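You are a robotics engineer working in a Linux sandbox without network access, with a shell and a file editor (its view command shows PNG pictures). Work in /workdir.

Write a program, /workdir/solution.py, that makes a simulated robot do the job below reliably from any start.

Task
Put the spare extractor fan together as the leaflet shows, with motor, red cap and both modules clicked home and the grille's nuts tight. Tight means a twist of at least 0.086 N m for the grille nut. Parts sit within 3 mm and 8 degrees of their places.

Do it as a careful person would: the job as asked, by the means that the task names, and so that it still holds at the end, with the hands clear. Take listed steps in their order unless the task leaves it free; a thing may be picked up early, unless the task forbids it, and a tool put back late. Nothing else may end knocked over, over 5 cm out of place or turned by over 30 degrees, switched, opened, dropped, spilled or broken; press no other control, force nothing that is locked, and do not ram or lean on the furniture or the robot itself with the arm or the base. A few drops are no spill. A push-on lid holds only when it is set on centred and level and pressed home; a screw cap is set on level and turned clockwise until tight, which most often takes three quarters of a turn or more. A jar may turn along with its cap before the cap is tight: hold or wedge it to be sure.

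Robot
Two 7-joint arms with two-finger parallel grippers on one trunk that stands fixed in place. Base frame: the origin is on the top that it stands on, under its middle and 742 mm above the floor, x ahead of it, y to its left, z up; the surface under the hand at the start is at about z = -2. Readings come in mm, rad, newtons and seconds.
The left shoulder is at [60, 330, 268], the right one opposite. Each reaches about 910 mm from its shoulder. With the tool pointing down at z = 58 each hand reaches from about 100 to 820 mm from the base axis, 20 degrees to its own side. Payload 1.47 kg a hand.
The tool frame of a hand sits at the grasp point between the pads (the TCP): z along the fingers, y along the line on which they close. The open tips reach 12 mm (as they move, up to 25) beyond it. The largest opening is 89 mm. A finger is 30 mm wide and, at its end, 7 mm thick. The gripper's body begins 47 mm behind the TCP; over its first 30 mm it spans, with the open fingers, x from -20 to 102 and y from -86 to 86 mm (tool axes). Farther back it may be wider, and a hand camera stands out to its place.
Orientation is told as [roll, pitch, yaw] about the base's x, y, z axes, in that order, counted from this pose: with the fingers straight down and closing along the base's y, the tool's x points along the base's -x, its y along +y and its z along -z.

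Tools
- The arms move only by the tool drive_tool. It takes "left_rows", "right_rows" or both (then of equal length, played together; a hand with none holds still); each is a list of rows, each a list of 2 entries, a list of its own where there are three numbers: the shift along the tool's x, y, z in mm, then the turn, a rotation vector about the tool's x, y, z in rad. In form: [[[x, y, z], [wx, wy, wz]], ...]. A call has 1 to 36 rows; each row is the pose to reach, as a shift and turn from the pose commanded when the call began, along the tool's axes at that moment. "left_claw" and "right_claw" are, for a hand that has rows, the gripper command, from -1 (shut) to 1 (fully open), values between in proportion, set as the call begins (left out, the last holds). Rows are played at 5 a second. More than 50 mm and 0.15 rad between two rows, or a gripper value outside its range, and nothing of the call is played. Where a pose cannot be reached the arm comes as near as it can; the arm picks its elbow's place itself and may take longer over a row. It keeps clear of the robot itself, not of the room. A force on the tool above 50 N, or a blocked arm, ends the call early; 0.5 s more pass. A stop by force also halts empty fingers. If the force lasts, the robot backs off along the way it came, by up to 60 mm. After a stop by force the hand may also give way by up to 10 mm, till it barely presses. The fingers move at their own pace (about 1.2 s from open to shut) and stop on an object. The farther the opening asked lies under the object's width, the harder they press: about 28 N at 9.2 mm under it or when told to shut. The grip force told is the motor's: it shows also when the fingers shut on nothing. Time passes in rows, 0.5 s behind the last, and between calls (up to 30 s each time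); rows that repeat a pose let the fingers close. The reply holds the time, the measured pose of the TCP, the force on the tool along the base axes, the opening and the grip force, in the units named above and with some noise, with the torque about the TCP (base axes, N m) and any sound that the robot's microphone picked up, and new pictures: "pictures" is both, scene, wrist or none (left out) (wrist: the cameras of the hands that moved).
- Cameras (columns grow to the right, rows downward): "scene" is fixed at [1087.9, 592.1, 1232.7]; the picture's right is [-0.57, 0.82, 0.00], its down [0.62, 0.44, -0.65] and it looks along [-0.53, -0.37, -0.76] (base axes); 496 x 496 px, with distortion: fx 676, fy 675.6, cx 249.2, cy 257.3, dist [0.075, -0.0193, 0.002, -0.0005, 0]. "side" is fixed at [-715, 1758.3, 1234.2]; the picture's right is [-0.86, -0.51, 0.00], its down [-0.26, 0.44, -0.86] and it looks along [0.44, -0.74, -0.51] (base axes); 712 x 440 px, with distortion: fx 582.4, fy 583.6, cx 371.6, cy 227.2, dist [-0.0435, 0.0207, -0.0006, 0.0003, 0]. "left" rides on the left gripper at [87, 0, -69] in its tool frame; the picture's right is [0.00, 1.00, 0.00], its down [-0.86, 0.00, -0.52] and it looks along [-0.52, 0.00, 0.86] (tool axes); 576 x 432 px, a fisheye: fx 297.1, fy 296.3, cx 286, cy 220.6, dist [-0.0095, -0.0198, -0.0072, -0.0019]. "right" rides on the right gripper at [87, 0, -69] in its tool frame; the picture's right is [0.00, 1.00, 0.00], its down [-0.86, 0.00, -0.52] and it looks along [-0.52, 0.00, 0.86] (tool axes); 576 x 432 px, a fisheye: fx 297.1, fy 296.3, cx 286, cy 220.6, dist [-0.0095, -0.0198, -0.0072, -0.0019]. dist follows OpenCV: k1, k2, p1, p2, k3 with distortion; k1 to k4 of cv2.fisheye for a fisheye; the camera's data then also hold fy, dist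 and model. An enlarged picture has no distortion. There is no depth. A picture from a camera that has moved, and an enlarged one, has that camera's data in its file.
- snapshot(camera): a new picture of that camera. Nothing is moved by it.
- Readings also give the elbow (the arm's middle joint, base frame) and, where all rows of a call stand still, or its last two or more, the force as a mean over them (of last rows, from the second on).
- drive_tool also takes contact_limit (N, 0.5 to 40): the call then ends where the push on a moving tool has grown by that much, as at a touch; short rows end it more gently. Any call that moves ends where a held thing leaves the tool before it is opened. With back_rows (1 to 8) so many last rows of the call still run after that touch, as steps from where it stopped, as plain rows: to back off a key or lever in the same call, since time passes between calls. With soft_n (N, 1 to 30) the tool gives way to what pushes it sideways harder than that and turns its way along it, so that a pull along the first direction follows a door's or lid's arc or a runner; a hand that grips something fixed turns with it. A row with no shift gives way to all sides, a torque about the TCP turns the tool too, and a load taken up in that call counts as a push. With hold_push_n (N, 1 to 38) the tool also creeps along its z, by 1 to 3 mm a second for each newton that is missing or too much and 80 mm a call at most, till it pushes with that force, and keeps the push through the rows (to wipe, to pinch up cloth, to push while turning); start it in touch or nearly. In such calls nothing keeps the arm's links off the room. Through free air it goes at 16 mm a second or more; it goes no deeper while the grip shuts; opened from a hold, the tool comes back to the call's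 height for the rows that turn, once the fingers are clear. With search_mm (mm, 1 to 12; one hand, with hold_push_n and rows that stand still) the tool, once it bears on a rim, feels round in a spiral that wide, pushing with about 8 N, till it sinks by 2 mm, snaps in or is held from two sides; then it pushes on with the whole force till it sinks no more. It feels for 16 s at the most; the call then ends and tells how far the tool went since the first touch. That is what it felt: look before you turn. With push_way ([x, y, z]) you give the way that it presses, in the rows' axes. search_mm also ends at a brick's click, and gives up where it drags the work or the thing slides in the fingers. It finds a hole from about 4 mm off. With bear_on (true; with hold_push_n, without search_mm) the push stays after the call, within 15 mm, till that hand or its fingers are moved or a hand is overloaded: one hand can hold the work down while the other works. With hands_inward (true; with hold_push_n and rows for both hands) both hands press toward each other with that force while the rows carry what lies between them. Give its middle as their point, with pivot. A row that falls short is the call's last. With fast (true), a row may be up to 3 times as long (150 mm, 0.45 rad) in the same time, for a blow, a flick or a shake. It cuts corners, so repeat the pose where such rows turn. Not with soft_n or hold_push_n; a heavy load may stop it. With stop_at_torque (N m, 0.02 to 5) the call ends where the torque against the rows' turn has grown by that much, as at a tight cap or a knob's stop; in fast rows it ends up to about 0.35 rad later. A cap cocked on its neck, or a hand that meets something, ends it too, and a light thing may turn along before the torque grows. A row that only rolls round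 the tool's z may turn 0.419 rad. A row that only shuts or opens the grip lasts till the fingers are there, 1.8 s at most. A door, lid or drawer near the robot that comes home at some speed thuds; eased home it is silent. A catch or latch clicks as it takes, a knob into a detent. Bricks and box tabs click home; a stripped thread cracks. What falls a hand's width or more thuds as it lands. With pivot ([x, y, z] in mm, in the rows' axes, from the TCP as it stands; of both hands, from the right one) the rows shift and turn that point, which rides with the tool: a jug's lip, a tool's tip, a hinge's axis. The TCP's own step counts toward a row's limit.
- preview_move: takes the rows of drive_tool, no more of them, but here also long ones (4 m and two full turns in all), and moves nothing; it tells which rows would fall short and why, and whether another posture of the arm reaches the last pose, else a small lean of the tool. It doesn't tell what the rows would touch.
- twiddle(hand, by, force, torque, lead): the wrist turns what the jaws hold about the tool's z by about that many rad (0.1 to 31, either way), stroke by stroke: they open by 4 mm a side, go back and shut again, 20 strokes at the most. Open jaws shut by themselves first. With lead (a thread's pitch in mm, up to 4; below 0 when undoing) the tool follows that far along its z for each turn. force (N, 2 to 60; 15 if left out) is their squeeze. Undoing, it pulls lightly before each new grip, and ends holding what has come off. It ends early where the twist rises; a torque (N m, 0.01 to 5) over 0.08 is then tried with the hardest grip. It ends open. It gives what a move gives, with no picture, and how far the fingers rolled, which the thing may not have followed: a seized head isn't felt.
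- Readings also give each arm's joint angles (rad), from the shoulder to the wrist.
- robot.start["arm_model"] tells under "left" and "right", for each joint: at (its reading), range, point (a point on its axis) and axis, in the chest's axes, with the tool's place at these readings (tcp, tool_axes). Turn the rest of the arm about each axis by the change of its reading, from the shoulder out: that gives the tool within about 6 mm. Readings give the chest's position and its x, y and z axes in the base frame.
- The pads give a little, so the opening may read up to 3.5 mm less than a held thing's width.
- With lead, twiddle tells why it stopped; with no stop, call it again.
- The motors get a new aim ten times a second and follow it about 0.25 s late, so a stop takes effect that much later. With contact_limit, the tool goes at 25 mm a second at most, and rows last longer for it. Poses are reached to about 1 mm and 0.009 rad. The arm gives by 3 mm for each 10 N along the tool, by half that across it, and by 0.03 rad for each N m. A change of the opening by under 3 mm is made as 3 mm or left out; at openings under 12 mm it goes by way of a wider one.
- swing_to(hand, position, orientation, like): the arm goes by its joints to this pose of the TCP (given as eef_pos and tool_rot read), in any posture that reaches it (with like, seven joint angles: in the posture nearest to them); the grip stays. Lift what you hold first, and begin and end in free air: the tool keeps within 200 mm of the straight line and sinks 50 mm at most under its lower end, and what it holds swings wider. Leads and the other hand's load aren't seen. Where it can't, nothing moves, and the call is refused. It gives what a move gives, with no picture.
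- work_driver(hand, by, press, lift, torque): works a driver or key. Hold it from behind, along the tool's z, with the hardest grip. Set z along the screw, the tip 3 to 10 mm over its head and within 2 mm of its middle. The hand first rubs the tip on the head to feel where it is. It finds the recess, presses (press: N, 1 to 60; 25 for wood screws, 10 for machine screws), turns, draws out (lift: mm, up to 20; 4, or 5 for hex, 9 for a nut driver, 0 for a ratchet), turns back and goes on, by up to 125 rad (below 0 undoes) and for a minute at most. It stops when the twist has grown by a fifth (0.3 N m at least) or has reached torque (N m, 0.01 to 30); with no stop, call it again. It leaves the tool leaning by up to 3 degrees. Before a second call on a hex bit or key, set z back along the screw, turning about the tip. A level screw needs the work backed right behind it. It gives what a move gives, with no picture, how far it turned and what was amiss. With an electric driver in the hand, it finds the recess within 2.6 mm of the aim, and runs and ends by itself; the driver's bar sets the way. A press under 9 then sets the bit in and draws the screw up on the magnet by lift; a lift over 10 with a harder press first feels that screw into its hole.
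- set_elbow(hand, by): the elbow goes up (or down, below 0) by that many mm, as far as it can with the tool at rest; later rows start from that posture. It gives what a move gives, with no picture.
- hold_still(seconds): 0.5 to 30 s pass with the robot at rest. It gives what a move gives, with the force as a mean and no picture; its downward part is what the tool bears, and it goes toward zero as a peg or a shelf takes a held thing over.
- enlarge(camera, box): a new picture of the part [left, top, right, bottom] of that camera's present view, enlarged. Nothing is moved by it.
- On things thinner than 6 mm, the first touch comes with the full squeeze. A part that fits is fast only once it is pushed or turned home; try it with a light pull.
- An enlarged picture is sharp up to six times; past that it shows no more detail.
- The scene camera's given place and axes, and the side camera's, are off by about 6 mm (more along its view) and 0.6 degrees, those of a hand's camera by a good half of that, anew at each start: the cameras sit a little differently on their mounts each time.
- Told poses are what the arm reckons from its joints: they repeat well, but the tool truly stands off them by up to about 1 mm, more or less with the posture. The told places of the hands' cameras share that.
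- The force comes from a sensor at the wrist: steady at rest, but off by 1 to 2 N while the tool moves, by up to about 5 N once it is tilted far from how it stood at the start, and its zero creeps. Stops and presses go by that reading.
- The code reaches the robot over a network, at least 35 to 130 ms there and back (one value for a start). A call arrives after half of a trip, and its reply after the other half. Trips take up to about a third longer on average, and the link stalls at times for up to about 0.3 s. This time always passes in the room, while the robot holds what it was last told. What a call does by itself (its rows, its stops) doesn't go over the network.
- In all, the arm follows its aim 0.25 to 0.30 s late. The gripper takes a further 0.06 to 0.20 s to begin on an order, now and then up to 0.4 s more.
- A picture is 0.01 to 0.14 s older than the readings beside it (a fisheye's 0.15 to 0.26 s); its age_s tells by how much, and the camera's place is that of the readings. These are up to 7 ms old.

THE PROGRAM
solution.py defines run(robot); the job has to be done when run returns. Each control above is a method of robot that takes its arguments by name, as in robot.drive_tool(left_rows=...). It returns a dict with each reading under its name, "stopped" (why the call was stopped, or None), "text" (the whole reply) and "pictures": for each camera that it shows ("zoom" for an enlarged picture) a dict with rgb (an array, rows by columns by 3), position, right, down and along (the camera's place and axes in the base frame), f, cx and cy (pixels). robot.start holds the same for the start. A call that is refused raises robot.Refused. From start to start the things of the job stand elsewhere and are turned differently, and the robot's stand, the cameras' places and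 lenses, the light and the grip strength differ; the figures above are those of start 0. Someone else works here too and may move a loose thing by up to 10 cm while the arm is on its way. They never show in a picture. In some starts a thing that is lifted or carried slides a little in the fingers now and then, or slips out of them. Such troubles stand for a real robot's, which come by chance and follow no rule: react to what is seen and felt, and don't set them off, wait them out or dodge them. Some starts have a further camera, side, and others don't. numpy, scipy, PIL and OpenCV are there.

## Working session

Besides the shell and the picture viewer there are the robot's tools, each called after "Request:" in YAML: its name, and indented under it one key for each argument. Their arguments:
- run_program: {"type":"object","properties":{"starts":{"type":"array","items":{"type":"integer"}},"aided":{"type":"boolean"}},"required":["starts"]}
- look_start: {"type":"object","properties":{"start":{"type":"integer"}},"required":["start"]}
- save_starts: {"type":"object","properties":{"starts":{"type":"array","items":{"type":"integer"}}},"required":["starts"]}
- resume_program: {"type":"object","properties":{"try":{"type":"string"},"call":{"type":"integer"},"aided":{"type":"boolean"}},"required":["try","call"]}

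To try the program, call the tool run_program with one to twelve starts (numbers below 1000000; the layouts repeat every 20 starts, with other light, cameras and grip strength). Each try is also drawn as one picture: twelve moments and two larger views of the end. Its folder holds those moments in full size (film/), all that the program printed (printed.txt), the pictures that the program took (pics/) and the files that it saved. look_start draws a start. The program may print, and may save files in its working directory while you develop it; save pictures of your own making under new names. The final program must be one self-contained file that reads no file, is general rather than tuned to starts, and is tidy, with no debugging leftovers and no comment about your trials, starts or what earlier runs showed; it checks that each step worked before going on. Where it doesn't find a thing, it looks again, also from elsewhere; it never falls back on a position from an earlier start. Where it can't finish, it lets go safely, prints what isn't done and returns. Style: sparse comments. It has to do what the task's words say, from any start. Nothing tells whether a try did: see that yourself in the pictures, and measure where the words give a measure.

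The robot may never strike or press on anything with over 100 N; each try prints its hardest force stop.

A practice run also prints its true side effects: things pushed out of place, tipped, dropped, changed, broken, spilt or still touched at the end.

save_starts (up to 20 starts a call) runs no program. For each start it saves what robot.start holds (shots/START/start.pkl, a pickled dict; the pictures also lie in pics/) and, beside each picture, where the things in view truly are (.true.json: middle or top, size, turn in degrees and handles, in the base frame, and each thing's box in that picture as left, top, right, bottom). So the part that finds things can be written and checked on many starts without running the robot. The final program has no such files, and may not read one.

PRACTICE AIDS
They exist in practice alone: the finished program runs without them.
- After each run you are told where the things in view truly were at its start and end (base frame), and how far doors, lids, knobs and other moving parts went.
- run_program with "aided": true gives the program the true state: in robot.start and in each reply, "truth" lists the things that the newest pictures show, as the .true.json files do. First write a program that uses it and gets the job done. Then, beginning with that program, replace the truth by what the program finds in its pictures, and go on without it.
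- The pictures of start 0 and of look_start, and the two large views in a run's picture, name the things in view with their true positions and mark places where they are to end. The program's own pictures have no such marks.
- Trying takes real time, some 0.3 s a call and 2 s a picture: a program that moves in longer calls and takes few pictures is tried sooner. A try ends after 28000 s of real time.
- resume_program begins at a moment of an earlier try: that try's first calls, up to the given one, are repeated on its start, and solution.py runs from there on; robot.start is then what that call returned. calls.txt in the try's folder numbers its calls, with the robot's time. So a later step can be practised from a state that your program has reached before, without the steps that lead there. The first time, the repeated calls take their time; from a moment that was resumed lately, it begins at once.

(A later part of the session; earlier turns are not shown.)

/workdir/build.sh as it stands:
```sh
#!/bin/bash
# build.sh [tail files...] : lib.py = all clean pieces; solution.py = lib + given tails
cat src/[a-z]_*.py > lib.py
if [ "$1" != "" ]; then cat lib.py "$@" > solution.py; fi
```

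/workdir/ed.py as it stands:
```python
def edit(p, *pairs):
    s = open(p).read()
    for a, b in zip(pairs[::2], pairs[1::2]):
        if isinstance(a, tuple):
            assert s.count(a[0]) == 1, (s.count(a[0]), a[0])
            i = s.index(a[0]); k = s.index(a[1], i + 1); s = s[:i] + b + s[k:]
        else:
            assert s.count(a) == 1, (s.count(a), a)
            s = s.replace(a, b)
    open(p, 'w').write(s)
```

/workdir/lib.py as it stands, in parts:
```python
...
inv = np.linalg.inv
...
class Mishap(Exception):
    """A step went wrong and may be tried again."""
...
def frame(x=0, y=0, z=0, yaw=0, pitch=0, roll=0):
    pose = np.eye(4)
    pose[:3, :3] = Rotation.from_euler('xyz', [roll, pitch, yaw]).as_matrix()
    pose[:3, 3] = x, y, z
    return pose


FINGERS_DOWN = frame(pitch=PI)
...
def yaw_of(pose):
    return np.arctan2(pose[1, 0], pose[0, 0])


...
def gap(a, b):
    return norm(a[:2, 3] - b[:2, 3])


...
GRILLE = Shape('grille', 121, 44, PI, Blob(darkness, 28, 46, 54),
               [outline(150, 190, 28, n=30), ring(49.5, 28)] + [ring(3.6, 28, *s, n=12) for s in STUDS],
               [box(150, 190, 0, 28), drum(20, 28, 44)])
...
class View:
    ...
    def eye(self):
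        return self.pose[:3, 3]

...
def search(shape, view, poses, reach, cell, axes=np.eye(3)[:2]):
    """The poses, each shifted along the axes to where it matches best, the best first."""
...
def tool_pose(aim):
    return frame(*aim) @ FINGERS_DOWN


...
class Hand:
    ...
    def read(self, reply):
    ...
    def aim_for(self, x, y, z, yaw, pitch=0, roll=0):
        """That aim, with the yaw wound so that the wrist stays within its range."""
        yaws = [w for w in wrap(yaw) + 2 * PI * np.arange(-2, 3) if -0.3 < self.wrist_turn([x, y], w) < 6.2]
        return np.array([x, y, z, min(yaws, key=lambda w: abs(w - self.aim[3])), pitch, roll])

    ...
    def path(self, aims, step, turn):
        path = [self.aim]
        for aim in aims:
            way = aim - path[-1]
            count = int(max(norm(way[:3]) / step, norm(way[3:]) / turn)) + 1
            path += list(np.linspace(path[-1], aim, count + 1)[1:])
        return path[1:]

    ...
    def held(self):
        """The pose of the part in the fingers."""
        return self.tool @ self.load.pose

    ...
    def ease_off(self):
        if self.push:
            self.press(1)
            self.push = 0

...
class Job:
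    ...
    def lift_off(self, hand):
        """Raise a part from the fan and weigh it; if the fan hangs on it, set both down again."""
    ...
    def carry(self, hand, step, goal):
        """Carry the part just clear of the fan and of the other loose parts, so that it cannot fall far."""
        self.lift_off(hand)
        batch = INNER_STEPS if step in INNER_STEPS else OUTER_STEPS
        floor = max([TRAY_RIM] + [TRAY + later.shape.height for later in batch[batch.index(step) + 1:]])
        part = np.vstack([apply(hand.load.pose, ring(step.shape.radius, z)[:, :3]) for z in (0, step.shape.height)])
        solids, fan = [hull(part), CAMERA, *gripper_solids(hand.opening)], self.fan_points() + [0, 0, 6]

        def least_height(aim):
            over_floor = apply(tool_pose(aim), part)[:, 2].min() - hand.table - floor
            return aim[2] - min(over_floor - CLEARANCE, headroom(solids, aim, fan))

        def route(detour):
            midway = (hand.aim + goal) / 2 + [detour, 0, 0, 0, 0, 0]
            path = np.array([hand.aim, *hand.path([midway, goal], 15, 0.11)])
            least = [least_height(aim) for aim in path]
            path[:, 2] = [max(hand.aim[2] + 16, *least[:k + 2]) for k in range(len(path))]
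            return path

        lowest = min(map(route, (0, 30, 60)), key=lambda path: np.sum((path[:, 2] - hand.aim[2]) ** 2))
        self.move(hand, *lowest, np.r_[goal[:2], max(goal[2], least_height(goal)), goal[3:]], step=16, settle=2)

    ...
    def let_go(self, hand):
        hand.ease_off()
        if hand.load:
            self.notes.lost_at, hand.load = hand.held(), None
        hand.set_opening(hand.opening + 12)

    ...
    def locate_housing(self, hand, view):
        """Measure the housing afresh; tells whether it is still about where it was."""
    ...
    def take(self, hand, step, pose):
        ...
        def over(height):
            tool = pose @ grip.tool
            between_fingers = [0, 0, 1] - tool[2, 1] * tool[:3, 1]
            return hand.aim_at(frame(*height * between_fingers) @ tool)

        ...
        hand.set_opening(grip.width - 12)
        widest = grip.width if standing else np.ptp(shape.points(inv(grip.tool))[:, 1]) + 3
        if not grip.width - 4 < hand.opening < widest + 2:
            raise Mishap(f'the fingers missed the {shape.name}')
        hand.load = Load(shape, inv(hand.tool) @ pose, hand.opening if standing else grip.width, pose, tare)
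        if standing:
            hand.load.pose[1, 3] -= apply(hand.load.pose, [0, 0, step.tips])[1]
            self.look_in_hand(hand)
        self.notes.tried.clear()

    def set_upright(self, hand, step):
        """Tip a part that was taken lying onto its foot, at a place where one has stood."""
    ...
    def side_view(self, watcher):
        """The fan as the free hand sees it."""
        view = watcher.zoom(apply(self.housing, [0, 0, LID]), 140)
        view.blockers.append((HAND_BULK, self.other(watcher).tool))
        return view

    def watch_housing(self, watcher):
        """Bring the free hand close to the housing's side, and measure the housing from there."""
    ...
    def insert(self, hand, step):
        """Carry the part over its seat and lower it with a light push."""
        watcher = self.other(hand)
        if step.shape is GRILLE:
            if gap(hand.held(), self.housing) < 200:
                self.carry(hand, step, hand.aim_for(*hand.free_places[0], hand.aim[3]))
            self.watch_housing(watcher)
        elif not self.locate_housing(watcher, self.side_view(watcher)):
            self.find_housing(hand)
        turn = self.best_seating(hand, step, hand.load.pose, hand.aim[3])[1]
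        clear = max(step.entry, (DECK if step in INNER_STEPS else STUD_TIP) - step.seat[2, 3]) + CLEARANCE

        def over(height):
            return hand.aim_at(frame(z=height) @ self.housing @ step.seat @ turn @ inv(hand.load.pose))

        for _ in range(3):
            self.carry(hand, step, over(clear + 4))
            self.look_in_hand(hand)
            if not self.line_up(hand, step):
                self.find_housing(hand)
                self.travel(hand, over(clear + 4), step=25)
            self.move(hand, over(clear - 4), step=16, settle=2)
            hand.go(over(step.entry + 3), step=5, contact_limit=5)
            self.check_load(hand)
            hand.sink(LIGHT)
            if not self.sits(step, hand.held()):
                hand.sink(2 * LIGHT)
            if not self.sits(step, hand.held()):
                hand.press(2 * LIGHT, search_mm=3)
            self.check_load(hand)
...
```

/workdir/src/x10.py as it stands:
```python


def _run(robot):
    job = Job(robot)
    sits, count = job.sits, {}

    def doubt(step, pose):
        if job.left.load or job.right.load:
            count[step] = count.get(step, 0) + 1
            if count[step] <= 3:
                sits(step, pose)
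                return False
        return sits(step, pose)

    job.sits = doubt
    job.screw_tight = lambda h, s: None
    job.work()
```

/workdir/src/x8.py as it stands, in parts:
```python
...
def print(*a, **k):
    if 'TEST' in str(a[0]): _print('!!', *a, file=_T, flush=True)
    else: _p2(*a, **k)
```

```bash
cd /workdir && for r in 042_start310 042_start4; do grep -B9 "is stuck" runs/$r/trace.txt | grep "rows=7 \|stuck" | cut -c1-140; done; grep -h "rows=7 >" runs/042_*/trace.txt | awk '$0~/g [23][0-9]/{for(i=1;i<=NF;i++){ if($i=="F") f=$(i+3); if($i=="w") w=$(i+1)}; printf "%s:%s ", w, f} END{print ""}'; grep -A4 "== click_home" runs/042_*/trace.txt | grep fit | awk '{printf "%s ", $NF} END{print ""}'
```

```text
218 L  rows=7 > 352.6 -44.7 93.1 | 0.004 0.007 1.452 F 0.31 0.13 -3.77 Tz 0.0 w 31.9 g 27.9 t 401.1
!! Trying the damp sensor module again: the damp sensor module is stuck in the fan.
281 L  rows=7 > 372.0 104.9 90.7 | -0.002 0.007 1.458 F -0.28 0.03 -4.5 Tz 0.01 w 43.9 g 28.1 t 542.5
!! Trying the timer module again: the timer module is stuck in the fan.
439 R  rows=7 > 298.3 100.2 118.2 | 0.001 0.0 0.012 F 0.4 0.24 -4.7 Tz 0.0 w 25.7 g 27.9 t 900.7
!! Trying the first nut again: the nut is stuck in the fan.
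194 L  rows=7 > 396.9 4.2 94.0 | 0.0 0.014 -1.742 F 0.18 0.18 -3.26 Tz 0.01 w 31.9 g 28.1 t 379.5
!! Trying the damp sensor module again: the damp sensor module is stuck in the fan.
261 L  rows=7 > 371.8 -136.1 94.2 | 0.0 0.005 -1.735 F 0.16 0.13 -4.2 Tz -0.01 w 43.9 g 27.6 t 522.9
!! Trying the timer module again: the timer module is stuck in the fan.
409 R  rows=7 > 331.6 9.2 122.1 | 0.002 -0.346 -0.173 F -0.18 0.21 -4.55 Tz -0.01 w 25.7 g 27.5 t 821.5
!! Trying the second nut again: the nut is stuck in the fan.
40.1:-1.3 37.7:-0.27 23.5:0.04 23.5:0.17 31.9:-3.77 43.9:-4.5 39.1:-1.76 39.1:-1.8 39.6:-1.68 25.7:-4.7 25.2:-0.35 25.2:-0.41 40.0:-1.26 36.9:-0.33 23.9:0.08 23.9:0.04 23.9:-3.84 43.9:-3.13 39.3:-0.36 39.3:-0.99 39.3:-0.6 39.3:-1.07 39.5:-0.16 25.5:0.71 25.5:0.74 25.5:0.93 25.5:0.7 40.1:-1.34 36.5:-0.3 23.5:0.0 23.5:-0.1 31.9:-3.26 43.9:-4.2 39.1:-0.99 25.7:-0.1 25.7:0.11 25.7:-4.55 40.0:-1.02 36.3:-0.1 24.0:0.33 24.0:0.22 31.9:-3.49 44.0:-3.86 39.2:-0.83 39.2:-1.06 25.5:0.89 25.5:0.69 25.5:0.44 
1.00 1.00 0.94 0.92 1.00 1.00 0.85 0.69 0.85 0.94 0.97 0.94 0.90 0.92 0.91 0.99 0.91 0.92 
```

```bash
cd /workdir && cat > /tmp/e.py <<'EOF'
import sys; sys.path.insert(0,'/workdir')
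from ed import edit
edit('/workdir/src/f_job.py',
'''so that it cannot fall far."""
        self.lift_off(hand)
''','''so that it cannot fall far."""
''',
'''        self.notes.tried.clear()
''','''        self.notes.tried.clear()
        self.lift_off(hand)
''',
'''        if step.shape is GRILLE:
            if gap(hand.held(), self.housing) < 200:
                self.carry(hand, step, hand.aim_for(*hand.free_places[0], hand.aim[3]))
            self.watch_housing(watcher)
        elif not self.locate_housing(watcher, self.side_view(watcher)):
''','''        if step.shape is not GRILLE and not self.locate_housing(watcher, self.side_view(watcher)):
''',
'''        for _ in range(3):
            self.carry(hand, step, over(clear + 4))
''','''        for _ in range(3):
            if step.shape is GRILLE:
                if gap(hand.held(), self.housing) < 200:
                    self.carry(hand, step, hand.aim_for(*hand.free_places[0], hand.aim[3]))
                self.watch_housing(watcher)
            self.carry(hand, step, over(clear + 4))
''',
'''            hand.ease_off()
        raise Mishap(f'the {step.name} did not go in')''','''            hand.ease_off()
            self.lift_off(hand)
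        raise Mishap(f'the {step.name} did not go in')''')
EOF
python3 /tmp/e.py; ./build.sh; cat > /tmp/q.py <<'EOF'
import sys; sys.path.insert(0,'/workdir')
import glob,re
from lib import *
seat={'damp':frame(0,-73,36),'timer':frame(0,73,36)}
def P6(v): 
    T=np.eye(4); T[:3,:3]=Rotation.from_euler('xyz',np.radians(v[3:6])).as_matrix(); T[:3,3]=v[:3]; return T
def tool(l):
    m=re.search(r'> (\S+) (\S+) (\S+) \| (\S+) (\S+) (\S+)',l); v=[float(x) for x in m.groups()]; return tool_pose(v[:3]+v[:2:-1])
rows=[]
for f in sorted(glob.glob('/workdir/runs/0[234]*/trace.txt')):
    L=open(f).read().split('\n')
    for i,l in enumerate(L):
        if l.startswith('== insert') and l.split()[3] in seat:
            cur=l.split()[3]; H=ld=pre=None; first=None
            for k,x in enumerate(L[i+1:i+40]):
                if 'locate_housing housing' in x: v=[float(a) for a in x.split()[4:]]; H=frame(*v[:3],np.radians(v[5]))
                if '# look_in_hand' in x: ld=inv(FINGERS_DOWN)@P6([float(a) for a in x.split()[-6:]])
                if 'contact_limit=5' in x and pre is None: pre=tool(x); nxt=L[i+k+2]; w=float(x.split(' w ')[1].split()[0])
                if '# sits' in x: first=[float(a) for a in x.split('rel')[1].split()]; break
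            if first is None or pre is None or H is None: continue
            S=H@seat[cur]; A=pre[:3,:3]
            d=lambda T:(A.T@np.r_[(T@ld)[:2,3]-S[:2,3],0])[:2]
            fin=(A.T@S[:3,:3]@[first[0],first[1],0])[:2]
            rows.append((cur,w,*d(pre),*d(tool(nxt)),*fin,first[2],f.split('/')[-2],yaw_of(pre@FINGERS_DOWN)))
for cur in seat:
  for ok in (1,0):
    a=np.array([r[2:9] for r in rows if r[0]==cur and (r[8]<11.5)==ok and abs(r[10]-1.5)<0.5])
    print(cur,'in' if ok else 'rim',len(a),'pre/next/final mean',a.mean(0).round(2),'sd',a.std(0).round(2))
print(sorted((round(r[10],1),round(r[1]),r[8]<11.5) for r in rows if abs(r[10]-1.5)>=0.5))
EOF
python3 /tmp/q.py
```

```text
damp in 7 pre/next/final mean [-0.16  0.12 -0.21  0.05 -0.17  0.    9.91] sd [0.21 0.3  0.22 0.29 0.2  0.28 0.35]
damp rim 11 pre/next/final mean [ 0.18 -0.19  0.67 -0.54  0.66 -0.52 13.65] sd [0.23 0.39 0.44 0.26 0.42 0.25 0.19]
timer in 21 pre/next/final mean [-0.11 -0.17 -0.35 -0.05 -0.29 -0.17  9.89] sd [0.26 0.39 0.25 0.29 0.24 0.33 0.39]
timer rim 13 pre/next/final mean [-0.03 -0.29  0.1  -0.53  0.08 -0.56 13.32] sd [0.33 0.4  0.43 0.37 0.41 0.35 0.42]
[(np.float64(-3.1), 24, False), (np.float64(-3.1), 24, False), (np.float64(-3.0), 24, True), (np.float64(-2.8), 24, False), (np.float64(-2.8), 24, False), (np.float64(-2.8), 24, True), (np.float64(-1.7), 32, False), (np.float64(-1.7), 32, True), (np.float64(-1.7), 32, True), (np.float64(-1.7), 32, True), (np.float64(-1.7), 44, True), (np.float64(-1.7), 44, True), (np.float64(-1.7), 44, True), (np.float64(-1.6), 32, True), (np.float64(-1.6), 32, True), (np.float64(-1.6), 44, True), (np.float64(-1.5), 44, True), (np.float64(-1.5), 44, True), (np.float64(-1.5), 44, True), (np.float64(-1.3), 44, True), (np.float64(-0.2), 24, True),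 (np.float64(-0.2), 24, True), (np.float64(-0.2), 24, True), (np.float64(-0.2), 24, True), (np.float64(-0.2), 24, True), (np.float64(-0.1), 24, False), (np.float64(-0.1), 24, True), (np.float64(-0.1), 24, True), (np.float64(-0.1), 24, True), (np.float64(-0.1), 24, True), (np.float64(-0.1), 24, True), (np.float64(-0.1), 24, True), (np.float64(-0.1), 24, True), (np.float64(0.0), 24, False), (np.float64(0.0), 24, True), (np.float64(0.0), 24, True), (np.float64(0.0), 24, True), (np.float64(0.0), 24, True), (np.float64(0.0), 24, True), (np.float64(0.1), 24, True), (np.float64(0.1), 24, True), (np.float64(0.1), 24, True), (np.float64(0.1), 24, True), (np.float64(0.1), 24, True), (np.float64(0.2), 24, True), (np.float64(0.2), 24, True), (np.float64(0.3), 24, False), (np.float64(0.3), 24, True), (np.float64(0.3), 24, True), (np.float64(0.4), 24, True), (np.float64(0.7), 44, False), (np.float64(0.8), 24, True), (np.float64(2.4), 44, True)]
```

```bash
cd /workdir && ./build.sh src/devtail.py src/x10.py; python3 -c "import solution"
```

```text
(no output)
```

Request:
run_program:
  starts: [310,377,505,519]

```text
start 310: the program ran to its end; ended at 820 s after 440 calls; force stops 0; side effects: none; picture: runs/043_start310/film.png
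truly, at the start (base frame, mm): spare fan housing middle [356.0, 33.0, 36.0], turned -97.0 degrees; fan impeller middle [437.0, 357.0, 6.0], turned -91.0 degrees; fan grille middle [395.0, -229.0, 17.0], turned -91.0 degrees; fan motor middle [314.0, 243.0, 26.0], turned -91.0 degrees; impeller cap middle [317.0, 313.0, 3.0], turned -91.0 degrees; timer module middle [318.0, 383.0, 13.0], turned -91.0 degrees; damp sensor module middle [436.0, 241.0, 13.0], turned -91.0 degrees; grille nut middle [272.0, -178.0, 3.0], turned -91.0 degrees; grille nut middle [271.0, -278.0, 3.0], turned -91.0 degrees; fan parts tray middle [377.0, 307.0, -3.0], turned -91.0 degrees; fan cover tray middle [350.0, -229.0, -3.0], turned -91.0 degrees; fan leaflet middle [625.0, 32.0, 124.0], turned -93.0 degrees
truly, at the end (base frame, mm): spare fan housing middle [362.0, 34.0, 36.0], turned -101.0 degrees; fan impeller middle [363.0, 35.0, 38.0], turned -100.0 degrees; fan grille middle [363.0, 35.0, 63.0], turned -101.0 degrees; fan motor middle [360.0, 35.0, 26.0], turned -101.0 degrees; impeller cap middle [362.0, 34.0, 58.0], turned -86.0 degrees; timer module middle [376.0, 106.0, 45.0], turned -101.0 degrees; damp sensor module middle [349.0, -38.0, 45.0], turned -100.0 degrees; grille nut middle [322.0, 117.0, 83.0], turned -105.0 degrees; grille nut middle [403.0, -49.0, 83.0], turned -153.0 degrees; fan parts tray middle [377.0, 307.0, -3.0], turned -91.0 degrees; fan cover tray middle [350.0, -229.0, -3.0], turned -91.0 degrees
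truly, parts that move: teal welcome box left outer wall turns from 90 (shut) to 0 (open) degrees: -0 at the start, -0 to -0 on the way, -0 at the end; teal welcome box left wall top turns from 90 (shut) to 0 (open) degrees: -0 at the start, -0 to -0 on the way, -0 at the end; teal welcome box left inner wall turns from 90 (shut) to 0 (open) degrees: -0 at the start, -0 to -0 on the way, -0 at the end
Trying the impeller again: the impeller is not where it was.
Trying the timer module again: the timer module is stuck in the fan.
Trying the first nut again: the nut is stuck in the fan.
The fan is put together.
wall 1350 cpu 50

start 377: the program ran to its end; ended at 940 s after 473 calls; force stops 0; side effects: none; picture: runs/043_start377/film.png
truly, at the start (base frame, mm): spare fan housing middle [315.0, -25.0, 40.0], turned -103.0 degrees; fan impeller middle [395.0, 293.0, 10.0], turned -88.0 degrees; fan grille middle [335.0, -292.0, 21.0], turned -82.0 degrees; fan motor middle [276.0, 174.0, 30.0], turned -88.0 degrees; impeller cap middle [276.0, 244.0, 7.0], turned -88.0 degrees; timer module middle [274.0, 314.0, 17.0], turned -88.0 degrees; damp sensor module middle [398.0, 177.0, 17.0], turned -88.0 degrees; grille nut middle [207.0, -259.0, 7.0], turned -82.0 degrees; grille nut middle [220.0, -358.0, 7.0], turned -82.0 degrees; fan leaflet middle [586.0, -43.0, 128.0], turned -94.0 degrees; fan cover tray middle [291.0, -298.0, 1.0], turned -82.0 degrees; fan parts tray middle [336.0, 240.0, 1.0], turned -88.0 degrees
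truly, at the end (base frame, mm): spare fan housing middle [318.0, -32.0, 40.0], turned -107.0 degrees; fan impeller middle [318.0, -31.0, 43.0], turned -107.0 degrees; fan grille middle [318.0, -31.0, 67.0], turned -107.0 degrees; fan motor middle [315.0, -31.0, 31.0], turned -107.0 degrees; impeller cap middle [318.0, -32.0, 62.0], turned -90.0 degrees; timer module middle [339.0, 38.0, 49.0], turned -107.0 degrees; damp sensor module middle [296.0, -102.0, 49.0], turned -107.0 degrees; grille nut middle [287.0, 55.0, 87.0], turned -86.0 degrees; grille nut middle [348.0, -119.0, 87.0], turned -86.0 degrees; fan cover tray middle [291.0, -298.0, 1.0], turned -82.0 degrees; fan parts tray middle [336.0, 240.0, 1.0], turned -88.0 degrees
truly, parts that move: teal welcome box left inner wall turns from 90 (shut) to 0 (open) degrees: -0 at the start, -0 to -0 on the way, -0 at the end
Trying the damp sensor module again: the damp sensor module is stuck in the fan.
Trying the timer module again: the timer module is not where it was.
Trying the timer module again: the timer module is stuck in the fan.
Trying the grille again: the grille slipped out of the fingers.
The fan is put together.
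wall 1522 cpu 89

start 505: the program ran to its end; ended at 831 s after 426 calls; force stops 0; side effects: none; picture: runs/043_start505/film.png
truly, at the start (base frame, mm): spare fan housing middle [308.0, 24.0, 38.0], turned -70.0 degrees; fan impeller middle [335.0, 341.0, 8.0], turned -84.0 degrees; fan grille middle [339.0, -283.0, 19.0], turned -87.0 degrees; fan motor middle [227.0, 212.0, 28.0], turned -84.0 degrees; impeller cap middle [221.0, 282.0, 4.0], turned -84.0 degrees; timer module middle [213.0, 351.0, 14.0], turned -84.0 degrees; damp sensor module middle [348.0, 226.0, 14.0], turned -84.0 degrees; grille nut middle [214.0, -239.0, 5.0], turned -87.0 degrees; grille nut middle [218.0, -339.0, 5.0], turned -87.0 degrees; fan leaflet middle [562.0, 84.0, 125.0], turned -84.0 degrees; fan cover tray middle [294.0, -285.0, -1.0], turned -87.0 degrees; fan parts tray middle [281.0, 284.0, -1.0], turned -84.0 degrees
truly, at the end (base frame, mm): spare fan housing middle [316.0, 16.0, 38.0], turned -72.0 degrees; fan impeller middle [315.0, 17.0, 40.0], turned -71.0 degrees; fan grille middle [316.0, 16.0, 65.0], turned -71.0 degrees; fan motor middle [313.0, 15.0, 28.0], turned -72.0 degrees; impeller cap middle [316.0, 16.0, 59.0], turned -83.0 degrees; timer module middle [292.0, 85.0, 46.0], turned -71.0 degrees; damp sensor module middle [339.0, -53.0, 46.0], turned -72.0 degrees; grille nut middle [240.0, 69.0, 84.0], turned -55.0 degrees; grille nut middle [391.0, -37.0, 84.0], turned -83.0 degrees; fan cover tray middle [294.0, -285.0, -1.0], turned -87.0 degrees; fan parts tray middle [281.0, 284.0, -1.0], turned -84.0 degrees
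Trying the impeller again: the impeller is not where it was.
Trying the damp sensor module again: the damp sensor module is stuck in the fan.
Trying the timer module again: the timer module is stuck in the fan.
The fan is put together.
wall 1400 cpu 71

start 519: the program ran to its end; ended at 842 s after 429 calls; force stops 0; side effects: none; picture: runs/043_start519/film.png
truly, at the start (base frame, mm): spare fan housing middle [334.0, 34.0, 38.0], turned -100.0 degrees; fan impeller middle [440.0, 364.0, 8.0], turned -92.0 degrees; fan grille middle [340.0, -228.0, 19.0], turned -104.0 degrees; fan motor middle [314.0, 252.0, 28.0], turned -92.0 degrees; impeller cap middle [319.0, 322.0, 5.0], turned -92.0 degrees; timer module middle [321.0, 392.0, 14.0], turned -92.0 degrees; damp sensor module middle [436.0, 248.0, 14.0], turned -92.0 degrees; grille nut middle [233.0, -150.0, 5.0], turned -104.0 degrees; grille nut middle [209.0, -247.0, 5.0], turned -104.0 degrees; fan leaflet middle [607.0, -46.0, 126.0], turned -97.0 degrees; fan parts tray middle [379.0, 315.0, -1.0], turned -92.0 degrees; fan cover tray middle [297.0, -217.0, -1.0], turned -104.0 degrees
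truly, at the end (base frame, mm): spare fan housing middle [348.0, 29.0, 38.0], turned -93.0 degrees; fan impeller middle [348.0, 30.0, 40.0], turned -94.0 degrees; fan grille middle [348.0, 29.0, 65.0], turned -93.0 degrees; fan motor middle [346.0, 29.0, 28.0], turned -93.0 degrees; impeller cap middle [348.0, 29.0, 60.0], turned -75.0 degrees; timer module middle [352.0, 102.0, 46.0], turned -94.0 degrees; damp sensor module middle [344.0, -44.0, 47.0], turned -93.0 degrees; grille nut middle [399.0, -48.0, 85.0], turned 165.0 degrees; grille nut middle [297.0, 106.0, 85.0], turned -102.0 degrees; fan parts tray middle [379.0, 315.0, -1.0], turned -92.0 degrees; fan cover tray middle [297.0, -217.0, -1.0], turned -104.0 degrees
Trying the damp sensor module again: the damp sensor module is stuck in the fan.
Trying the timer module again: the timer module is stuck in the fan.
The fan is put together.
wall 1440 cpu 70
```

```bash
cd /workdir && grep -B14 -A3 "slipped out" runs/043_start377/trace.txt | grep -v " fit " | cut -c1-220; for r in 310 505 519; do awk '/== insert right grille/,/== fit right first/' runs/043_start$r/trace.txt | grep "# sits" | awk '{printf "%s:%s ", $4, $8} END{print ""}'; done
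```

```text
326 R  rows=6 claw=0.26 > 333.8 -293.4 80.8 | -0.002 0.0 -2.372 F 1.21 -0.46 0.19 Tz 0.01 w 55.9 g 0.1 t 623.7
328 R  rows=4 > 334.9 -292.7 73.8 | -0.002 0.002 -2.372 F 1.15 -0.33 0.88 Tz 0.02 w 55.9 g 0.1 t 625.2
329 R  rows=4 contact_limit=6 > 334.6 -292.0 56.0 | -0.002 0.0 -2.372 F 0.9 -0.8 0.7 Tz 0.01 w 55.9 g 0.1 t 626.8
330 R  rows=1 claw=-0.37 > 334.6 -292.2 55.9 | -0.002 0.0 -2.372 F 0.87 -0.66 0.87 Tz 0.1 w 39.5 g 27.7 t 628.2
  # look_in_hand grille -0.2 -0.1 -55.9 -0.1 0.3 143.2
== insert right grille
332 L  rows=11 claw=1.0 > 327.0 190.5 219.9 | -0.749 0.303 0.101 F 0.78 0.84 0.6 Tz 0.01 w 88.9 g 0.1 t 632.2
334 R  rows=29 > 333.3 -266.4 112.0 | 0.004 0.0 -2.405 F 0.9 -0.7 0.4 Tz 0.01 w 28.1 g 0.0 t 634.0 stopped in row 6 (right hand): the held thing left the tool; the commanded pose is now the measured one
!! Trying the grille again: the grille slipped out of the fingers.
== recover right
335 R  rows=1 claw=-0.1 > 333.2 -266.5 111.7 | 0.004 0.0 -2.405 F 1.13 -0.6 0.43 Tz 0.01 w 40.0 g 0.1 t 635.3
336 R  rows=4 > 332.6 -266.2 189.6 | 0.002 0.0 -2.405 F 0.66 -1.1 1.16 Tz 0.01 w 40.0 g 0.0 t 636.7
True:-0.4 True:-0.8 True:-3.3 True:-0.1 True:-0.1 True:-0.1 
True:-0.2 True:-0.4 True:-4.0 True:0.0 True:0.0 True:0.0 
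True:-0.1 True:-0.3 True:-4.1 True:-0.2 True:-0.2 True:-0.2 
```

```bash
cd /workdir && cp -r src src_bak10 && ./build.sh src/devtail.py; python3 -c "import solution"
```

```text
(no output)
```

Request:
run_program:
  starts: [520,528,531,532,534,536,538,541,543,547,549,550]

```text
start 520: the program ran to its end; ended at 773 s after 480 calls; force stops 0; side effects: none; picture: runs/044_start520/film.png
truly, at the start (base frame, mm): spare fan housing middle [346.0, 60.0, 43.0], turned -87.0 degrees; fan impeller middle [419.0, 393.0, 13.0], turned -83.0 degrees; fan grille middle [332.0, -208.0, 24.0], turned -81.0 degrees; fan motor middle [313.0, 262.0, 33.0], turned -83.0 degrees; impeller cap middle [306.0, 332.0, 10.0], turned -83.0 degrees; timer module middle [297.0, 401.0, 19.0], turned -83.0 degrees; damp sensor module middle [434.0, 278.0, 19.0], turned -83.0 degrees; grille nut middle [203.0, -177.0, 10.0], turned -81.0 degrees; grille nut middle [218.0, -276.0, 10.0], turned -81.0 degrees; fan leaflet middle [617.0, 66.0, 131.0], turned -95.0 degrees; fan cover tray middle [287.0, -215.0, 4.0], turned -81.0 degrees; fan parts tray middle [366.0, 335.0, 4.0], turned -83.0 degrees
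truly, at the end (base frame, mm): spare fan housing middle [342.0, 58.0, 43.0], turned -91.0 degrees; fan impeller middle [341.0, 59.0, 45.0], turned -92.0 degrees; fan grille middle [341.0, 58.0, 70.0], turned -91.0 degrees; fan motor middle [339.0, 59.0, 33.0], turned -91.0 degrees; impeller cap middle [342.0, 58.0, 64.0], turned -83.0 degrees; timer module middle [343.0, 131.0, 51.0], turned -91.0 degrees; damp sensor module middle [340.0, -14.0, 51.0], turned -90.0 degrees; grille nut middle [395.0, -17.0, 84.0], turned -76.0 degrees; grille nut middle [288.0, 133.0, 84.0], turned 3.0 degrees; fan parts tray middle [366.0, 335.0, 4.0], turned -83.0 degrees; fan cover tray middle [287.0, -215.0, 4.0], turned -81.0 degrees
Trying the impeller again: the impeller is not where it was.
The fan is put together.
wall 1267 cpu 17

start 528: the program ran to its end; ended at 771 s after 480 calls; force stops 0; side effects: none; picture: runs/044_start528/film.png
truly, at the start (base frame, mm): spare fan housing middle [330.0, 64.0, 40.0], turned -95.0 degrees; fan impeller middle [394.0, 367.0, 10.0], turned -94.0 degrees; fan grille middle [339.0, -212.0, 21.0], turned -103.0 degrees; fan motor middle [263.0, 260.0, 30.0], turned -94.0 degrees; impeller cap middle [271.0, 330.0, 7.0], turned -94.0 degrees; timer module middle [276.0, 400.0, 16.0], turned -94.0 degrees; damp sensor module middle [385.0, 252.0, 16.0], turned -94.0 degrees; grille nut middle [230.0, -136.0, 7.0], turned -103.0 degrees; grille nut middle [207.0, -233.0, 7.0], turned -103.0 degrees; fan parts tray middle [330.0, 321.0, 1.0], turned -94.0 degrees; fan leaflet middle [597.0, 85.0, 128.0], turned -89.0 degrees; fan cover tray middle [295.0, -202.0, 1.0], turned -103.0 degrees
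truly, at the end (base frame, mm): spare fan housing middle [327.0, 59.0, 40.0], turned -99.0 degrees; fan impeller middle [327.0, 59.0, 42.0], turned -99.0 degrees; fan grille middle [327.0, 59.0, 67.0], turned -99.0 degrees; fan motor middle [324.0, 59.0, 30.0], turned -99.0 degrees; impeller cap middle [327.0, 59.0, 61.0], turned -100.0 degrees; timer module middle [338.0, 131.0, 49.0], turned -99.0 degrees; damp sensor module middle [315.0, -13.0, 48.0], turned -99.0 degrees; grille nut middle [370.0, -23.0, 81.0], turned -106.0 degrees; grille nut middle [284.0, 140.0, 81.0], turned -33.0 degrees; fan parts tray middle [330.0, 321.0, 1.0], turned -94.0 degrees; fan cover tray middle [295.0, -202.0, 1.0], turned -103.0 degrees
The fan is put together.
wall 1234 cpu 17

start 531: the program ran to its end; ended at 826 s after 492 calls; force stops 0; side effects: none; picture: runs/044_start531/film.png
truly, at the start (base frame, mm): spare fan housing middle [292.0, 18.0, 38.0], turned -86.0 degrees; fan impeller middle [329.0, 352.0, 8.0], turned -82.0 degrees; fan grille middle [332.0, -274.0, 19.0], turned -106.0 degrees; fan motor middle [224.0, 221.0, 28.0], turned -82.0 degrees; impeller cap middle [217.0, 290.0, 5.0], turned -82.0 degrees; timer module middle [207.0, 360.0, 15.0], turned -82.0 degrees; damp sensor module middle [346.0, 238.0, 15.0], turned -82.0 degrees; grille nut middle [228.0, -191.0, 5.0], turned -106.0 degrees; grille nut middle [200.0, -287.0, 5.0], turned -106.0 degrees; fan leaflet middle [557.0, 45.0, 126.0], turned -88.0 degrees; fan cover tray middle [289.0, -261.0, -1.0], turned -106.0 degrees; fan parts tray middle [277.0, 294.0, -1.0], turned -82.0 degrees
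truly, at the end (base frame, mm): spare fan housing middle [288.0, 19.0, 38.0], turned -87.0 degrees; fan impeller middle [289.0, 20.0, 41.0], turned -87.0 degrees; fan grille middle [289.0, 19.0, 65.0], turned -87.0 degrees; fan motor middle [286.0, 19.0, 29.0], turned -86.0 degrees; impeller cap middle [288.0, 19.0, 60.0], turned -108.0 degrees; timer module middle [284.0, 92.0, 47.0], turned -87.0 degrees; damp sensor module middle [293.0, -54.0, 47.0], turned -87.0 degrees; grille nut middle [229.0, 90.0, 79.0], turned -82.0 degrees; grille nut middle [348.0, -52.0, 79.0], turned -6.0 degrees; fan parts tray middle [277.0, 294.0, -1.0], turned -82.0 degrees; fan cover tray middle [289.0, -261.0, -1.0], turned -106.0 degrees
The fan is put together.
wall 1333 cpu 17

start 532: the program ran to its end; ended at 775 s after 479 calls; force stops 0; side effects: none; picture: runs/044_start532/film.png
truly, at the start (base frame, mm): spare fan housing middle [348.0, -69.0, 38.0], turned -76.0 degrees; fan impeller middle [375.0, 254.0, 8.0], turned -82.0 degrees; fan grille middle [383.0, -344.0, 19.0], turned -88.0 degrees; fan motor middle [271.0, 122.0, 28.0], turned -82.0 degrees; impeller cap middle [263.0, 192.0, 5.0], turned -82.0 degrees; timer module middle [253.0, 261.0, 15.0], turned -82.0 degrees; damp sensor module middle [392.0, 140.0, 15.0], turned -82.0 degrees; grille nut middle [259.0, -298.0, 5.0], turned -88.0 degrees; grille nut middle [262.0, -398.0, 5.0], turned -88.0 degrees; fan leaflet middle [622.0, -25.0, 126.0], turned -85.0 degrees; fan parts tray middle [323.0, 195.0, -1.0], turned -82.0 degrees; fan cover tray middle [338.0, -345.0, -1.0], turned -88.0 degrees
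truly, at the end (base frame, mm): spare fan housing middle [347.0, -74.0, 38.0], turned -78.0 degrees; fan impeller middle [346.0, -73.0, 41.0], turned -78.0 degrees; fan grille middle [346.0, -73.0, 65.0], turned -78.0 degrees; fan motor middle [344.0, -74.0, 29.0], turned -78.0 degrees; impeller cap middle [347.0, -74.0, 60.0], turned -85.0 degrees; timer module middle [332.0, -2.0, 47.0], turned -78.0 degrees; damp sensor module middle [361.0, -145.0, 47.0], turned -78.0 degrees; grille nut middle [278.0, -12.0, 79.0], turned -40.0 degrees; grille nut middle [415.0, -135.0, 79.0], turned -43.0 degrees; fan cover tray middle [338.0, -345.0, -1.0], turned -88.0 degrees; fan parts tray middle [323.0, 195.0, -1.0], turned -82.0 degrees
The fan is put together.
wall 1219 cpu 16

start 534: the program ran to its end; ended at 784 s after 489 calls; force stops 0; side effects: none; picture: runs/044_start534/film.png
truly, at the start (base frame, mm): spare fan housing middle [343.0, 117.0, 41.0], turned -101.0 degrees; fan impeller middle [425.0, 419.0, 11.0], turned -89.0 degrees; fan grille middle [317.0, -141.0, 22.0], turned -83.0 degrees; fan motor middle [304.0, 301.0, 31.0], turned -89.0 degrees; impeller cap middle [305.0, 371.0, 8.0], turned -89.0 degrees; timer module middle [304.0, 441.0, 17.0], turned -89.0 degrees; damp sensor module middle [426.0, 303.0, 17.0], turned -89.0 degrees; grille nut middle [189.0, -105.0, 8.0], turned -83.0 degrees; grille nut middle [201.0, -205.0, 8.0], turned -83.0 degrees; fan parts tray middle [365.0, 367.0, 2.0], turned -89.0 degrees; fan leaflet middle [607.0, 81.0, 129.0], turned -95.0 degrees; fan cover tray middle [273.0, -146.0, 2.0], turned -83.0 degrees
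truly, at the end (base frame, mm): spare fan housing middle [338.0, 117.0, 41.0], turned -103.0 degrees; fan impeller middle [339.0, 118.0, 43.0], turned -103.0 degrees; fan grille middle [338.0, 117.0, 68.0], turned -103.0 degrees; fan motor middle [336.0, 117.0, 31.0], turned -103.0 degrees; impeller cap middle [338.0, 117.0, 63.0], turned -87.0 degrees; timer module middle [354.0, 188.0, 50.0], turned -102.0 degrees; damp sensor module middle [322.0, 46.0, 50.0], turned -103.0 degrees; grille nut middle [376.0, 33.0, 82.0], turned -106.0 degrees; grille nut middle [301.0, 201.0, 82.0], turned -3.0 degrees; fan parts tray middle [365.0, 367.0, 2.0], turned -89.0 degrees; fan cover tray middle [273.0, -146.0, 2.0], turned -83.0 degrees
Trying the timer module again: the timer module is not where it was.
The fan is put together.
wall 1254 cpu 18

start 536: the program ran to its end; ended at 802 s after 467 calls; force stops 0; side effects: none; picture: runs/044_start536/film.png
truly, at the start (base frame, mm): spare fan housing middle [361.0, 138.0, 40.0], turned -75.0 degrees; fan impeller middle [381.0, 436.0, 10.0], turned -86.0 degrees; fan grille middle [382.0, -170.0, 21.0], turned -99.0 degrees; fan motor middle [266.0, 313.0, 30.0], turned -86.0 degrees; impeller cap middle [264.0, 383.0, 6.0], turned -86.0 degrees; timer module middle [260.0, 453.0, 16.0], turned -86.0 degrees; damp sensor module middle [388.0, 321.0, 16.0], turned -86.0 degrees; grille nut middle [268.0, -101.0, 7.0], turned -99.0 degrees; grille nut middle [252.0, -200.0, 7.0], turned -99.0 degrees; fan leaflet middle [601.0, 71.0, 127.0], turned -86.0 degrees; fan parts tray middle [324.0, 382.0, 1.0], turned -86.0 degrees; fan cover tray middle [337.0, -163.0, 1.0], turned -99.0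 degrees
truly, at the end (base frame, mm): spare fan housing middle [363.0, 139.0, 40.0], turned -78.0 degrees; fan impeller middle [363.0, 140.0, 42.0], turned -77.0 degrees; fan grille middle [363.0, 139.0, 67.0], turned -78.0 degrees; fan motor middle [361.0, 139.0, 30.0], turned -78.0 degrees; impeller cap middle [363.0, 139.0, 61.0], turned -89.0 degrees; timer module middle [347.0, 211.0, 48.0], turned -77.0 degrees; damp sensor module middle [378.0, 68.0, 48.0], turned -77.0 degrees; grille nut middle [432.0, 78.0, 81.0], turned -107.0 degrees; grille nut middle [294.0, 200.0, 81.0], turned -70.0 degrees; fan parts tray middle [324.0, 382.0, 1.0], turned -86.0 degrees; fan cover tray middle [337.0, -163.0, 1.0], turned -99.0 degrees
truly, parts that move: teal welcome box left inner wall turns from 90 (shut) to 0 (open) degrees: -0 at the start, -0 to -0 on the way, -0 at the end
The fan is put together.
wall 1304 cpu 17

start 538: the program ran to its end; ended at 754 s after 462 calls; force stops 0; side effects: none; picture: runs/044_start538/film.png
truly, at the start (base frame, mm): spare fan housing middle [330.0, 91.0, 35.0], turned -103.0 degrees; fan impeller middle [420.0, 379.0, 5.0], turned -94.0 degrees; fan grille middle [355.0, -197.0, 16.0], turned -92.0 degrees; fan motor middle [290.0, 272.0, 25.0], turned -94.0 degrees; impeller cap middle [297.0, 342.0, 2.0], turned -94.0 degrees; timer module middle [302.0, 412.0, 12.0], turned -94.0 degrees; damp sensor module middle [412.0, 264.0, 12.0], turned -94.0 degrees; grille nut middle [234.0, -142.0, 2.0], turned -92.0 degrees; grille nut middle [230.0, -242.0, 2.0], turned -92.0 degrees; fan leaflet middle [601.0, 41.0, 123.0], turned -95.0 degrees; fan cover tray middle [310.0, -195.0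, -4.0], turned -92.0 degrees; fan parts tray middle [357.0, 333.0, -4.0], turned -94.0 degrees
truly, at the end (base frame, mm): spare fan housing middle [337.0, 91.0, 35.0], turned -103.0 degrees; fan impeller middle [337.0, 92.0, 38.0], turned -103.0 degrees; fan grille middle [337.0, 90.0, 62.0], turned -103.0 degrees; fan motor middle [335.0, 91.0, 26.0], turned -103.0 degrees; impeller cap middle [337.0, 91.0, 57.0], turned -92.0 degrees; timer module middle [353.0, 162.0, 45.0], turned -103.0 degrees; damp sensor module middle [321.0, 20.0, 44.0], turned -103.0 degrees; grille nut middle [374.0, 6.0, 76.0], turned -97.0 degrees; grille nut middle [300.0, 175.0, 76.0], turned -70.0 degrees; fan parts tray middle [357.0, 333.0, -4.0], turned -94.0 degrees; fan cover tray middle [310.0, -195.0, -4.0], turned -92.0 degrees
The fan is put together.
wall 1245 cpu 17

start 541: the program ran to its end; ended at 819 s after 497 calls; force stops 0; side effects: none; picture: runs/044_start541/film.png
truly, at the start (base frame, mm): spare fan housing middle [336.0, -15.0, 35.0], turned -96.0 degrees; fan impeller middle [440.0, 342.0, 5.0], turned -93.0 degrees; fan grille middle [344.0, -273.0, 16.0], turned -92.0 degrees; fan motor middle [311.0, 233.0, 25.0], turned -93.0 degrees; impeller cap middle [317.0, 303.0, 2.0], turned -93.0 degrees; timer module middle [321.0, 373.0, 11.0], turned -93.0 degrees; damp sensor module middle [433.0, 226.0, 11.0], turned -93.0 degrees; grille nut middle [223.0, -219.0, 2.0], turned -92.0 degrees; grille nut middle [219.0, -319.0, 2.0], turned -92.0 degrees; fan cover tray middle [299.0, -272.0, -4.0], turned -92.0 degrees; fan leaflet middle [614.0, -10.0, 123.0], turned -92.0 degrees; fan parts tray middle [377.0,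 294.0, -4.0], turned -93.0 degrees
truly, at the end (base frame, mm): spare fan housing middle [335.0, -12.0, 35.0], turned -98.0 degrees; fan impeller middle [335.0, -12.0, 37.0], turned -98.0 degrees; fan grille middle [334.0, -12.0, 62.0], turned -97.0 degrees; fan motor middle [333.0, -12.0, 25.0], turned -98.0 degrees; impeller cap middle [335.0, -12.0, 56.0], turned -113.0 degrees; timer module middle [344.0, 60.0, 44.0], turned -97.0 degrees; damp sensor module middle [325.0, -85.0, 43.0], turned -97.0 degrees; grille nut middle [290.0, 68.0, 76.0], turned -78.0 degrees; grille nut middle [380.0, -93.0, 76.0], turned -5.0 degrees; fan parts tray middle [377.0, 294.0, -4.0], turned -93.0 degrees; fan cover tray middle [299.0, -272.0, -4.0], turned -92.0 degrees
truly, parts that move: teal welcome box left outer wall turns from 90 (shut) to 0 (open) degrees: -0 at the start, -0 to -0 on the way, -0 at the end; teal welcome box left wall top turns from 90 (shut) to 0 (open) degrees: -0 at the start, -0 to -0 on the way, -0 at the end; teal welcome box left inner wall turns from 90 (shut) to 0 (open) degrees: -0 at the start, -0 to -0 on the way, -0 at the end
Trying the red cap again: the red cap is not where it was.
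The fan is put together.
wall 1303 cpu 18

start 543: the program ran to its end; ended at 770 s after 480 calls; force stops 0; side effects: none; picture: runs/044_start543/film.png
truly, at the start (base frame, mm): spare fan housing middle [338.0, 48.0, 39.0], turned -88.0 degrees; fan impeller middle [387.0, 365.0, 9.0], turned -87.0 degrees; fan grille middle [335.0, -226.0, 20.0], turned -70.0 degrees; fan motor middle [270.0, 244.0, 29.0], turned -87.0 degrees; impeller cap middle [269.0, 314.0, 6.0], turned -87.0 degrees; timer module middle [266.0, 384.0, 16.0], turned -87.0 degrees; damp sensor module middle [392.0, 249.0, 16.0], turned -87.0 degrees; grille nut middle [202.0, -221.0, 6.0], turned -70.0 degrees; grille nut middle [236.0, -315.0, 6.0], turned -70.0 degrees; fan cover tray middle [292.0, -242.0, 0.0], turned -70.0 degrees; fan leaflet middle [596.0, 79.0, 127.0], turned -87.0 degrees; fan parts tray middle [329.0, 311.0, 0.0], turned -87.0 degrees
truly, at the end (base frame, mm): spare fan housing middle [337.0, 44.0, 39.0], turned -90.0 degrees; fan impeller middle [337.0, 45.0, 41.0], turned -91.0 degrees; fan grille middle [337.0, 44.0, 66.0], turned -90.0 degrees; fan motor middle [335.0, 44.0, 29.0], turned -90.0 degrees; impeller cap middle [337.0, 44.0, 61.0], turned -87.0 degrees; timer module middle [338.0, 117.0, 48.0], turned -90.0 degrees; damp sensor module middle [337.0, -29.0, 48.0], turned -90.0 degrees; grille nut middle [283.0, 118.0, 80.0], turned -23.0 degrees; grille nut middle [392.0, -30.0, 80.0], turned 25.0 degrees; fan parts tray middle [329.0, 311.0, 0.0], turned -87.0 degrees; fan cover tray middle [292.0, -242.0, 0.0], turned -70.0 degrees
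The fan is put together.
wall 1236 cpu 16

start 547: the program ran to its end; ended at 814 s after 484 calls; force stops 0; side effects: none; picture: runs/044_start547/film.png
truly, at the start (base frame, mm): spare fan housing middle [338.0, -58.0, 43.0], turned -95.0 degrees; fan impeller middle [417.0, 255.0, 13.0], turned -88.0 degrees; fan grille middle [377.0, -333.0, 24.0], turned -95.0 degrees; fan motor middle [300.0, 134.0, 33.0], turned -88.0 degrees; impeller cap middle [299.0, 204.0, 9.0], turned -88.0 degrees; timer module middle [296.0, 274.0, 19.0], turned -88.0 degrees; damp sensor module middle [422.0, 139.0, 19.0], turned -88.0 degrees; grille nut middle [259.0, -273.0, 10.0], turned -95.0 degrees; grille nut middle [251.0, -373.0, 10.0], turned -95.0 degrees; fan cover tray middle [333.0, -330.0, 4.0], turned -95.0 degrees; fan leaflet middle [615.0, -59.0, 130.0], turned -93.0 degrees; fan parts tray middle [359.0, 202.0, 4.0], turned -88.0 degrees
truly, at the end (base frame, mm): spare fan housing middle [337.0, -59.0, 43.0], turned -96.0 degrees; fan impeller middle [337.0, -59.0, 45.0], turned -97.0 degrees; fan grille middle [337.0, -59.0, 70.0], turned -96.0 degrees; fan motor middle [335.0, -59.0, 33.0], turned -96.0 degrees; impeller cap middle [337.0, -59.0, 64.0], turned -94.0 degrees; timer module middle [345.0, 13.0, 51.0], turned -96.0 degrees; damp sensor module middle [329.0, -132.0, 51.0], turned -97.0 degrees; grille nut middle [290.0, 20.0, 84.0], turned -51.0 degrees; grille nut middle [383.0, -139.0, 84.0], turned 9.0 degrees; fan cover tray middle [333.0, -330.0, 4.0], turned -95.0 degrees; fan parts tray middle [359.0, 202.0, 4.0], turned -88.0 degrees
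The fan is put together.
wall 1285 cpu 16

start 549: the program ran to its end; ended at 765 s after 475 calls; force stops 0; side effects: none; picture: runs/044_start549/film.png
truly, at the start (base frame, mm): spare fan housing middle [330.0, 36.0, 44.0], turned -89.0 degrees; fan impeller middle [419.0, 339.0, 14.0], turned -100.0 degrees; fan grille middle [342.0, -234.0, 25.0], turned -70.0 degrees; fan motor middle [278.0, 248.0, 34.0], turned -100.0 degrees; impeller cap middle [293.0, 316.0, 10.0], turned -100.0 degrees; timer module middle [306.0, 385.0, 20.0], turned -100.0 degrees; damp sensor module middle [398.0, 226.0, 20.0], turned -100.0 degrees; grille nut middle [210.0, -230.0, 11.0], turned -70.0 degrees; grille nut middle [244.0, -324.0, 11.0], turned -70.0 degrees; fan parts tray middle [351.0, 300.0, 5.0], turned -100.0 degrees; fan leaflet middle [607.0, 16.0, 131.0], turned -92.0 degrees; fan cover tray middle [300.0, -250.0, 5.0], turned -70.0 degrees
truly, at the end (base frame, mm): spare fan housing middle [326.0, 40.0, 44.0], turned -90.0 degrees; fan impeller middle [326.0, 41.0, 46.0], turned -90.0 degrees; fan grille middle [326.0, 41.0, 71.0], turned -91.0 degrees; fan motor middle [324.0, 40.0, 34.0], turned -90.0 degrees; impeller cap middle [326.0, 40.0, 65.0], turned -101.0 degrees; timer module middle [326.0, 113.0, 52.0], turned -90.0 degrees; damp sensor module middle [325.0, -33.0, 52.0], turned -90.0 degrees; grille nut middle [271.0, 115.0, 85.0], turned -22.0 degrees; grille nut middle [380.0, -34.0, 85.0], turned -4.0 degrees; fan parts tray middle [351.0, 300.0, 5.0], turned -100.0 degrees; fan cover tray middle [300.0, -250.0, 5.0], turned -70.0 degrees
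The fan is put together.
wall 1253 cpu 16

start 550: the program ran to its end; ended at 763 s after 479 calls; force stops 0; side effects: none; picture: runs/044_start550/film.png
truly, at the start (base frame, mm): spare fan housing middle [356.0, 33.0, 36.0], turned -97.0 degrees; fan impeller middle [437.0, 357.0, 6.0], turned -91.0 degrees; fan grille middle [395.0, -229.0, 17.0], turned -91.0 degrees; fan motor middle [314.0, 243.0, 26.0], turned -91.0 degrees; impeller cap middle [317.0, 313.0, 2.0], turned -91.0 degrees; timer module middle [318.0, 383.0, 12.0], turned -91.0 degrees; damp sensor module middle [436.0, 241.0, 12.0], turned -91.0 degrees; grille nut middle [272.0, -178.0, 3.0], turned -91.0 degrees; grille nut middle [271.0, -278.0, 3.0], turned -91.0 degrees; fan cover tray middle [350.0, -229.0, -3.0], turned -91.0 degrees; fan parts tray middle [377.0, 307.0, -3.0], turned -91.0 degrees; fan leaflet middle [625.0, 32.0, 123.0], turned -93.0 degrees
truly, at the end (base frame, mm): spare fan housing middle [356.0, 32.0, 36.0], turned -98.0 degrees; fan impeller middle [356.0, 33.0, 38.0], turned -98.0 degrees; fan grille middle [356.0, 32.0, 63.0], turned -98.0 degrees; fan motor middle [354.0, 32.0, 26.0], turned -98.0 degrees; impeller cap middle [356.0, 32.0, 57.0], turned -99.0 degrees; timer module middle [366.0, 104.0, 44.0], turned -98.0 degrees; damp sensor module middle [346.0, -40.0, 44.0], turned -98.0 degrees; grille nut middle [401.0, -49.0, 77.0], turned -93.0 degrees; grille nut middle [312.0, 113.0, 77.0], turned -49.0 degrees; fan parts tray middle [377.0, 307.0, -3.0], turned -91.0 degrees; fan cover tray middle [350.0, -229.0, -3.0], turned -91.0 degrees
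truly, parts that move: teal welcome box left back ear turns from 90 (shut) to 0 (open) degrees: 0 at the start, 0 to 0 on the way, 0 at the end; teal welcome box left outer wall turns from 90 (shut) to 0 (open) degrees: -0 at the start, -0 to -0 on the way, -0 at the end; teal welcome box left front ear turns from 90 (shut) to 0 (open) degrees: -0 at the start, -0 to -0 on the way, -0 at the end; teal welcome box left wall top turns from 90 (shut) to 0 (open) degrees: -0 at the start, -0 to -0 on the way, -0 at the end; teal welcome box left inner wall turns from 90 (shut) to 0 (open) degrees: -0 at the start, -0 to -0 on the way, -0 at the end
The fan is put together.
wall 1225 cpu 16
```

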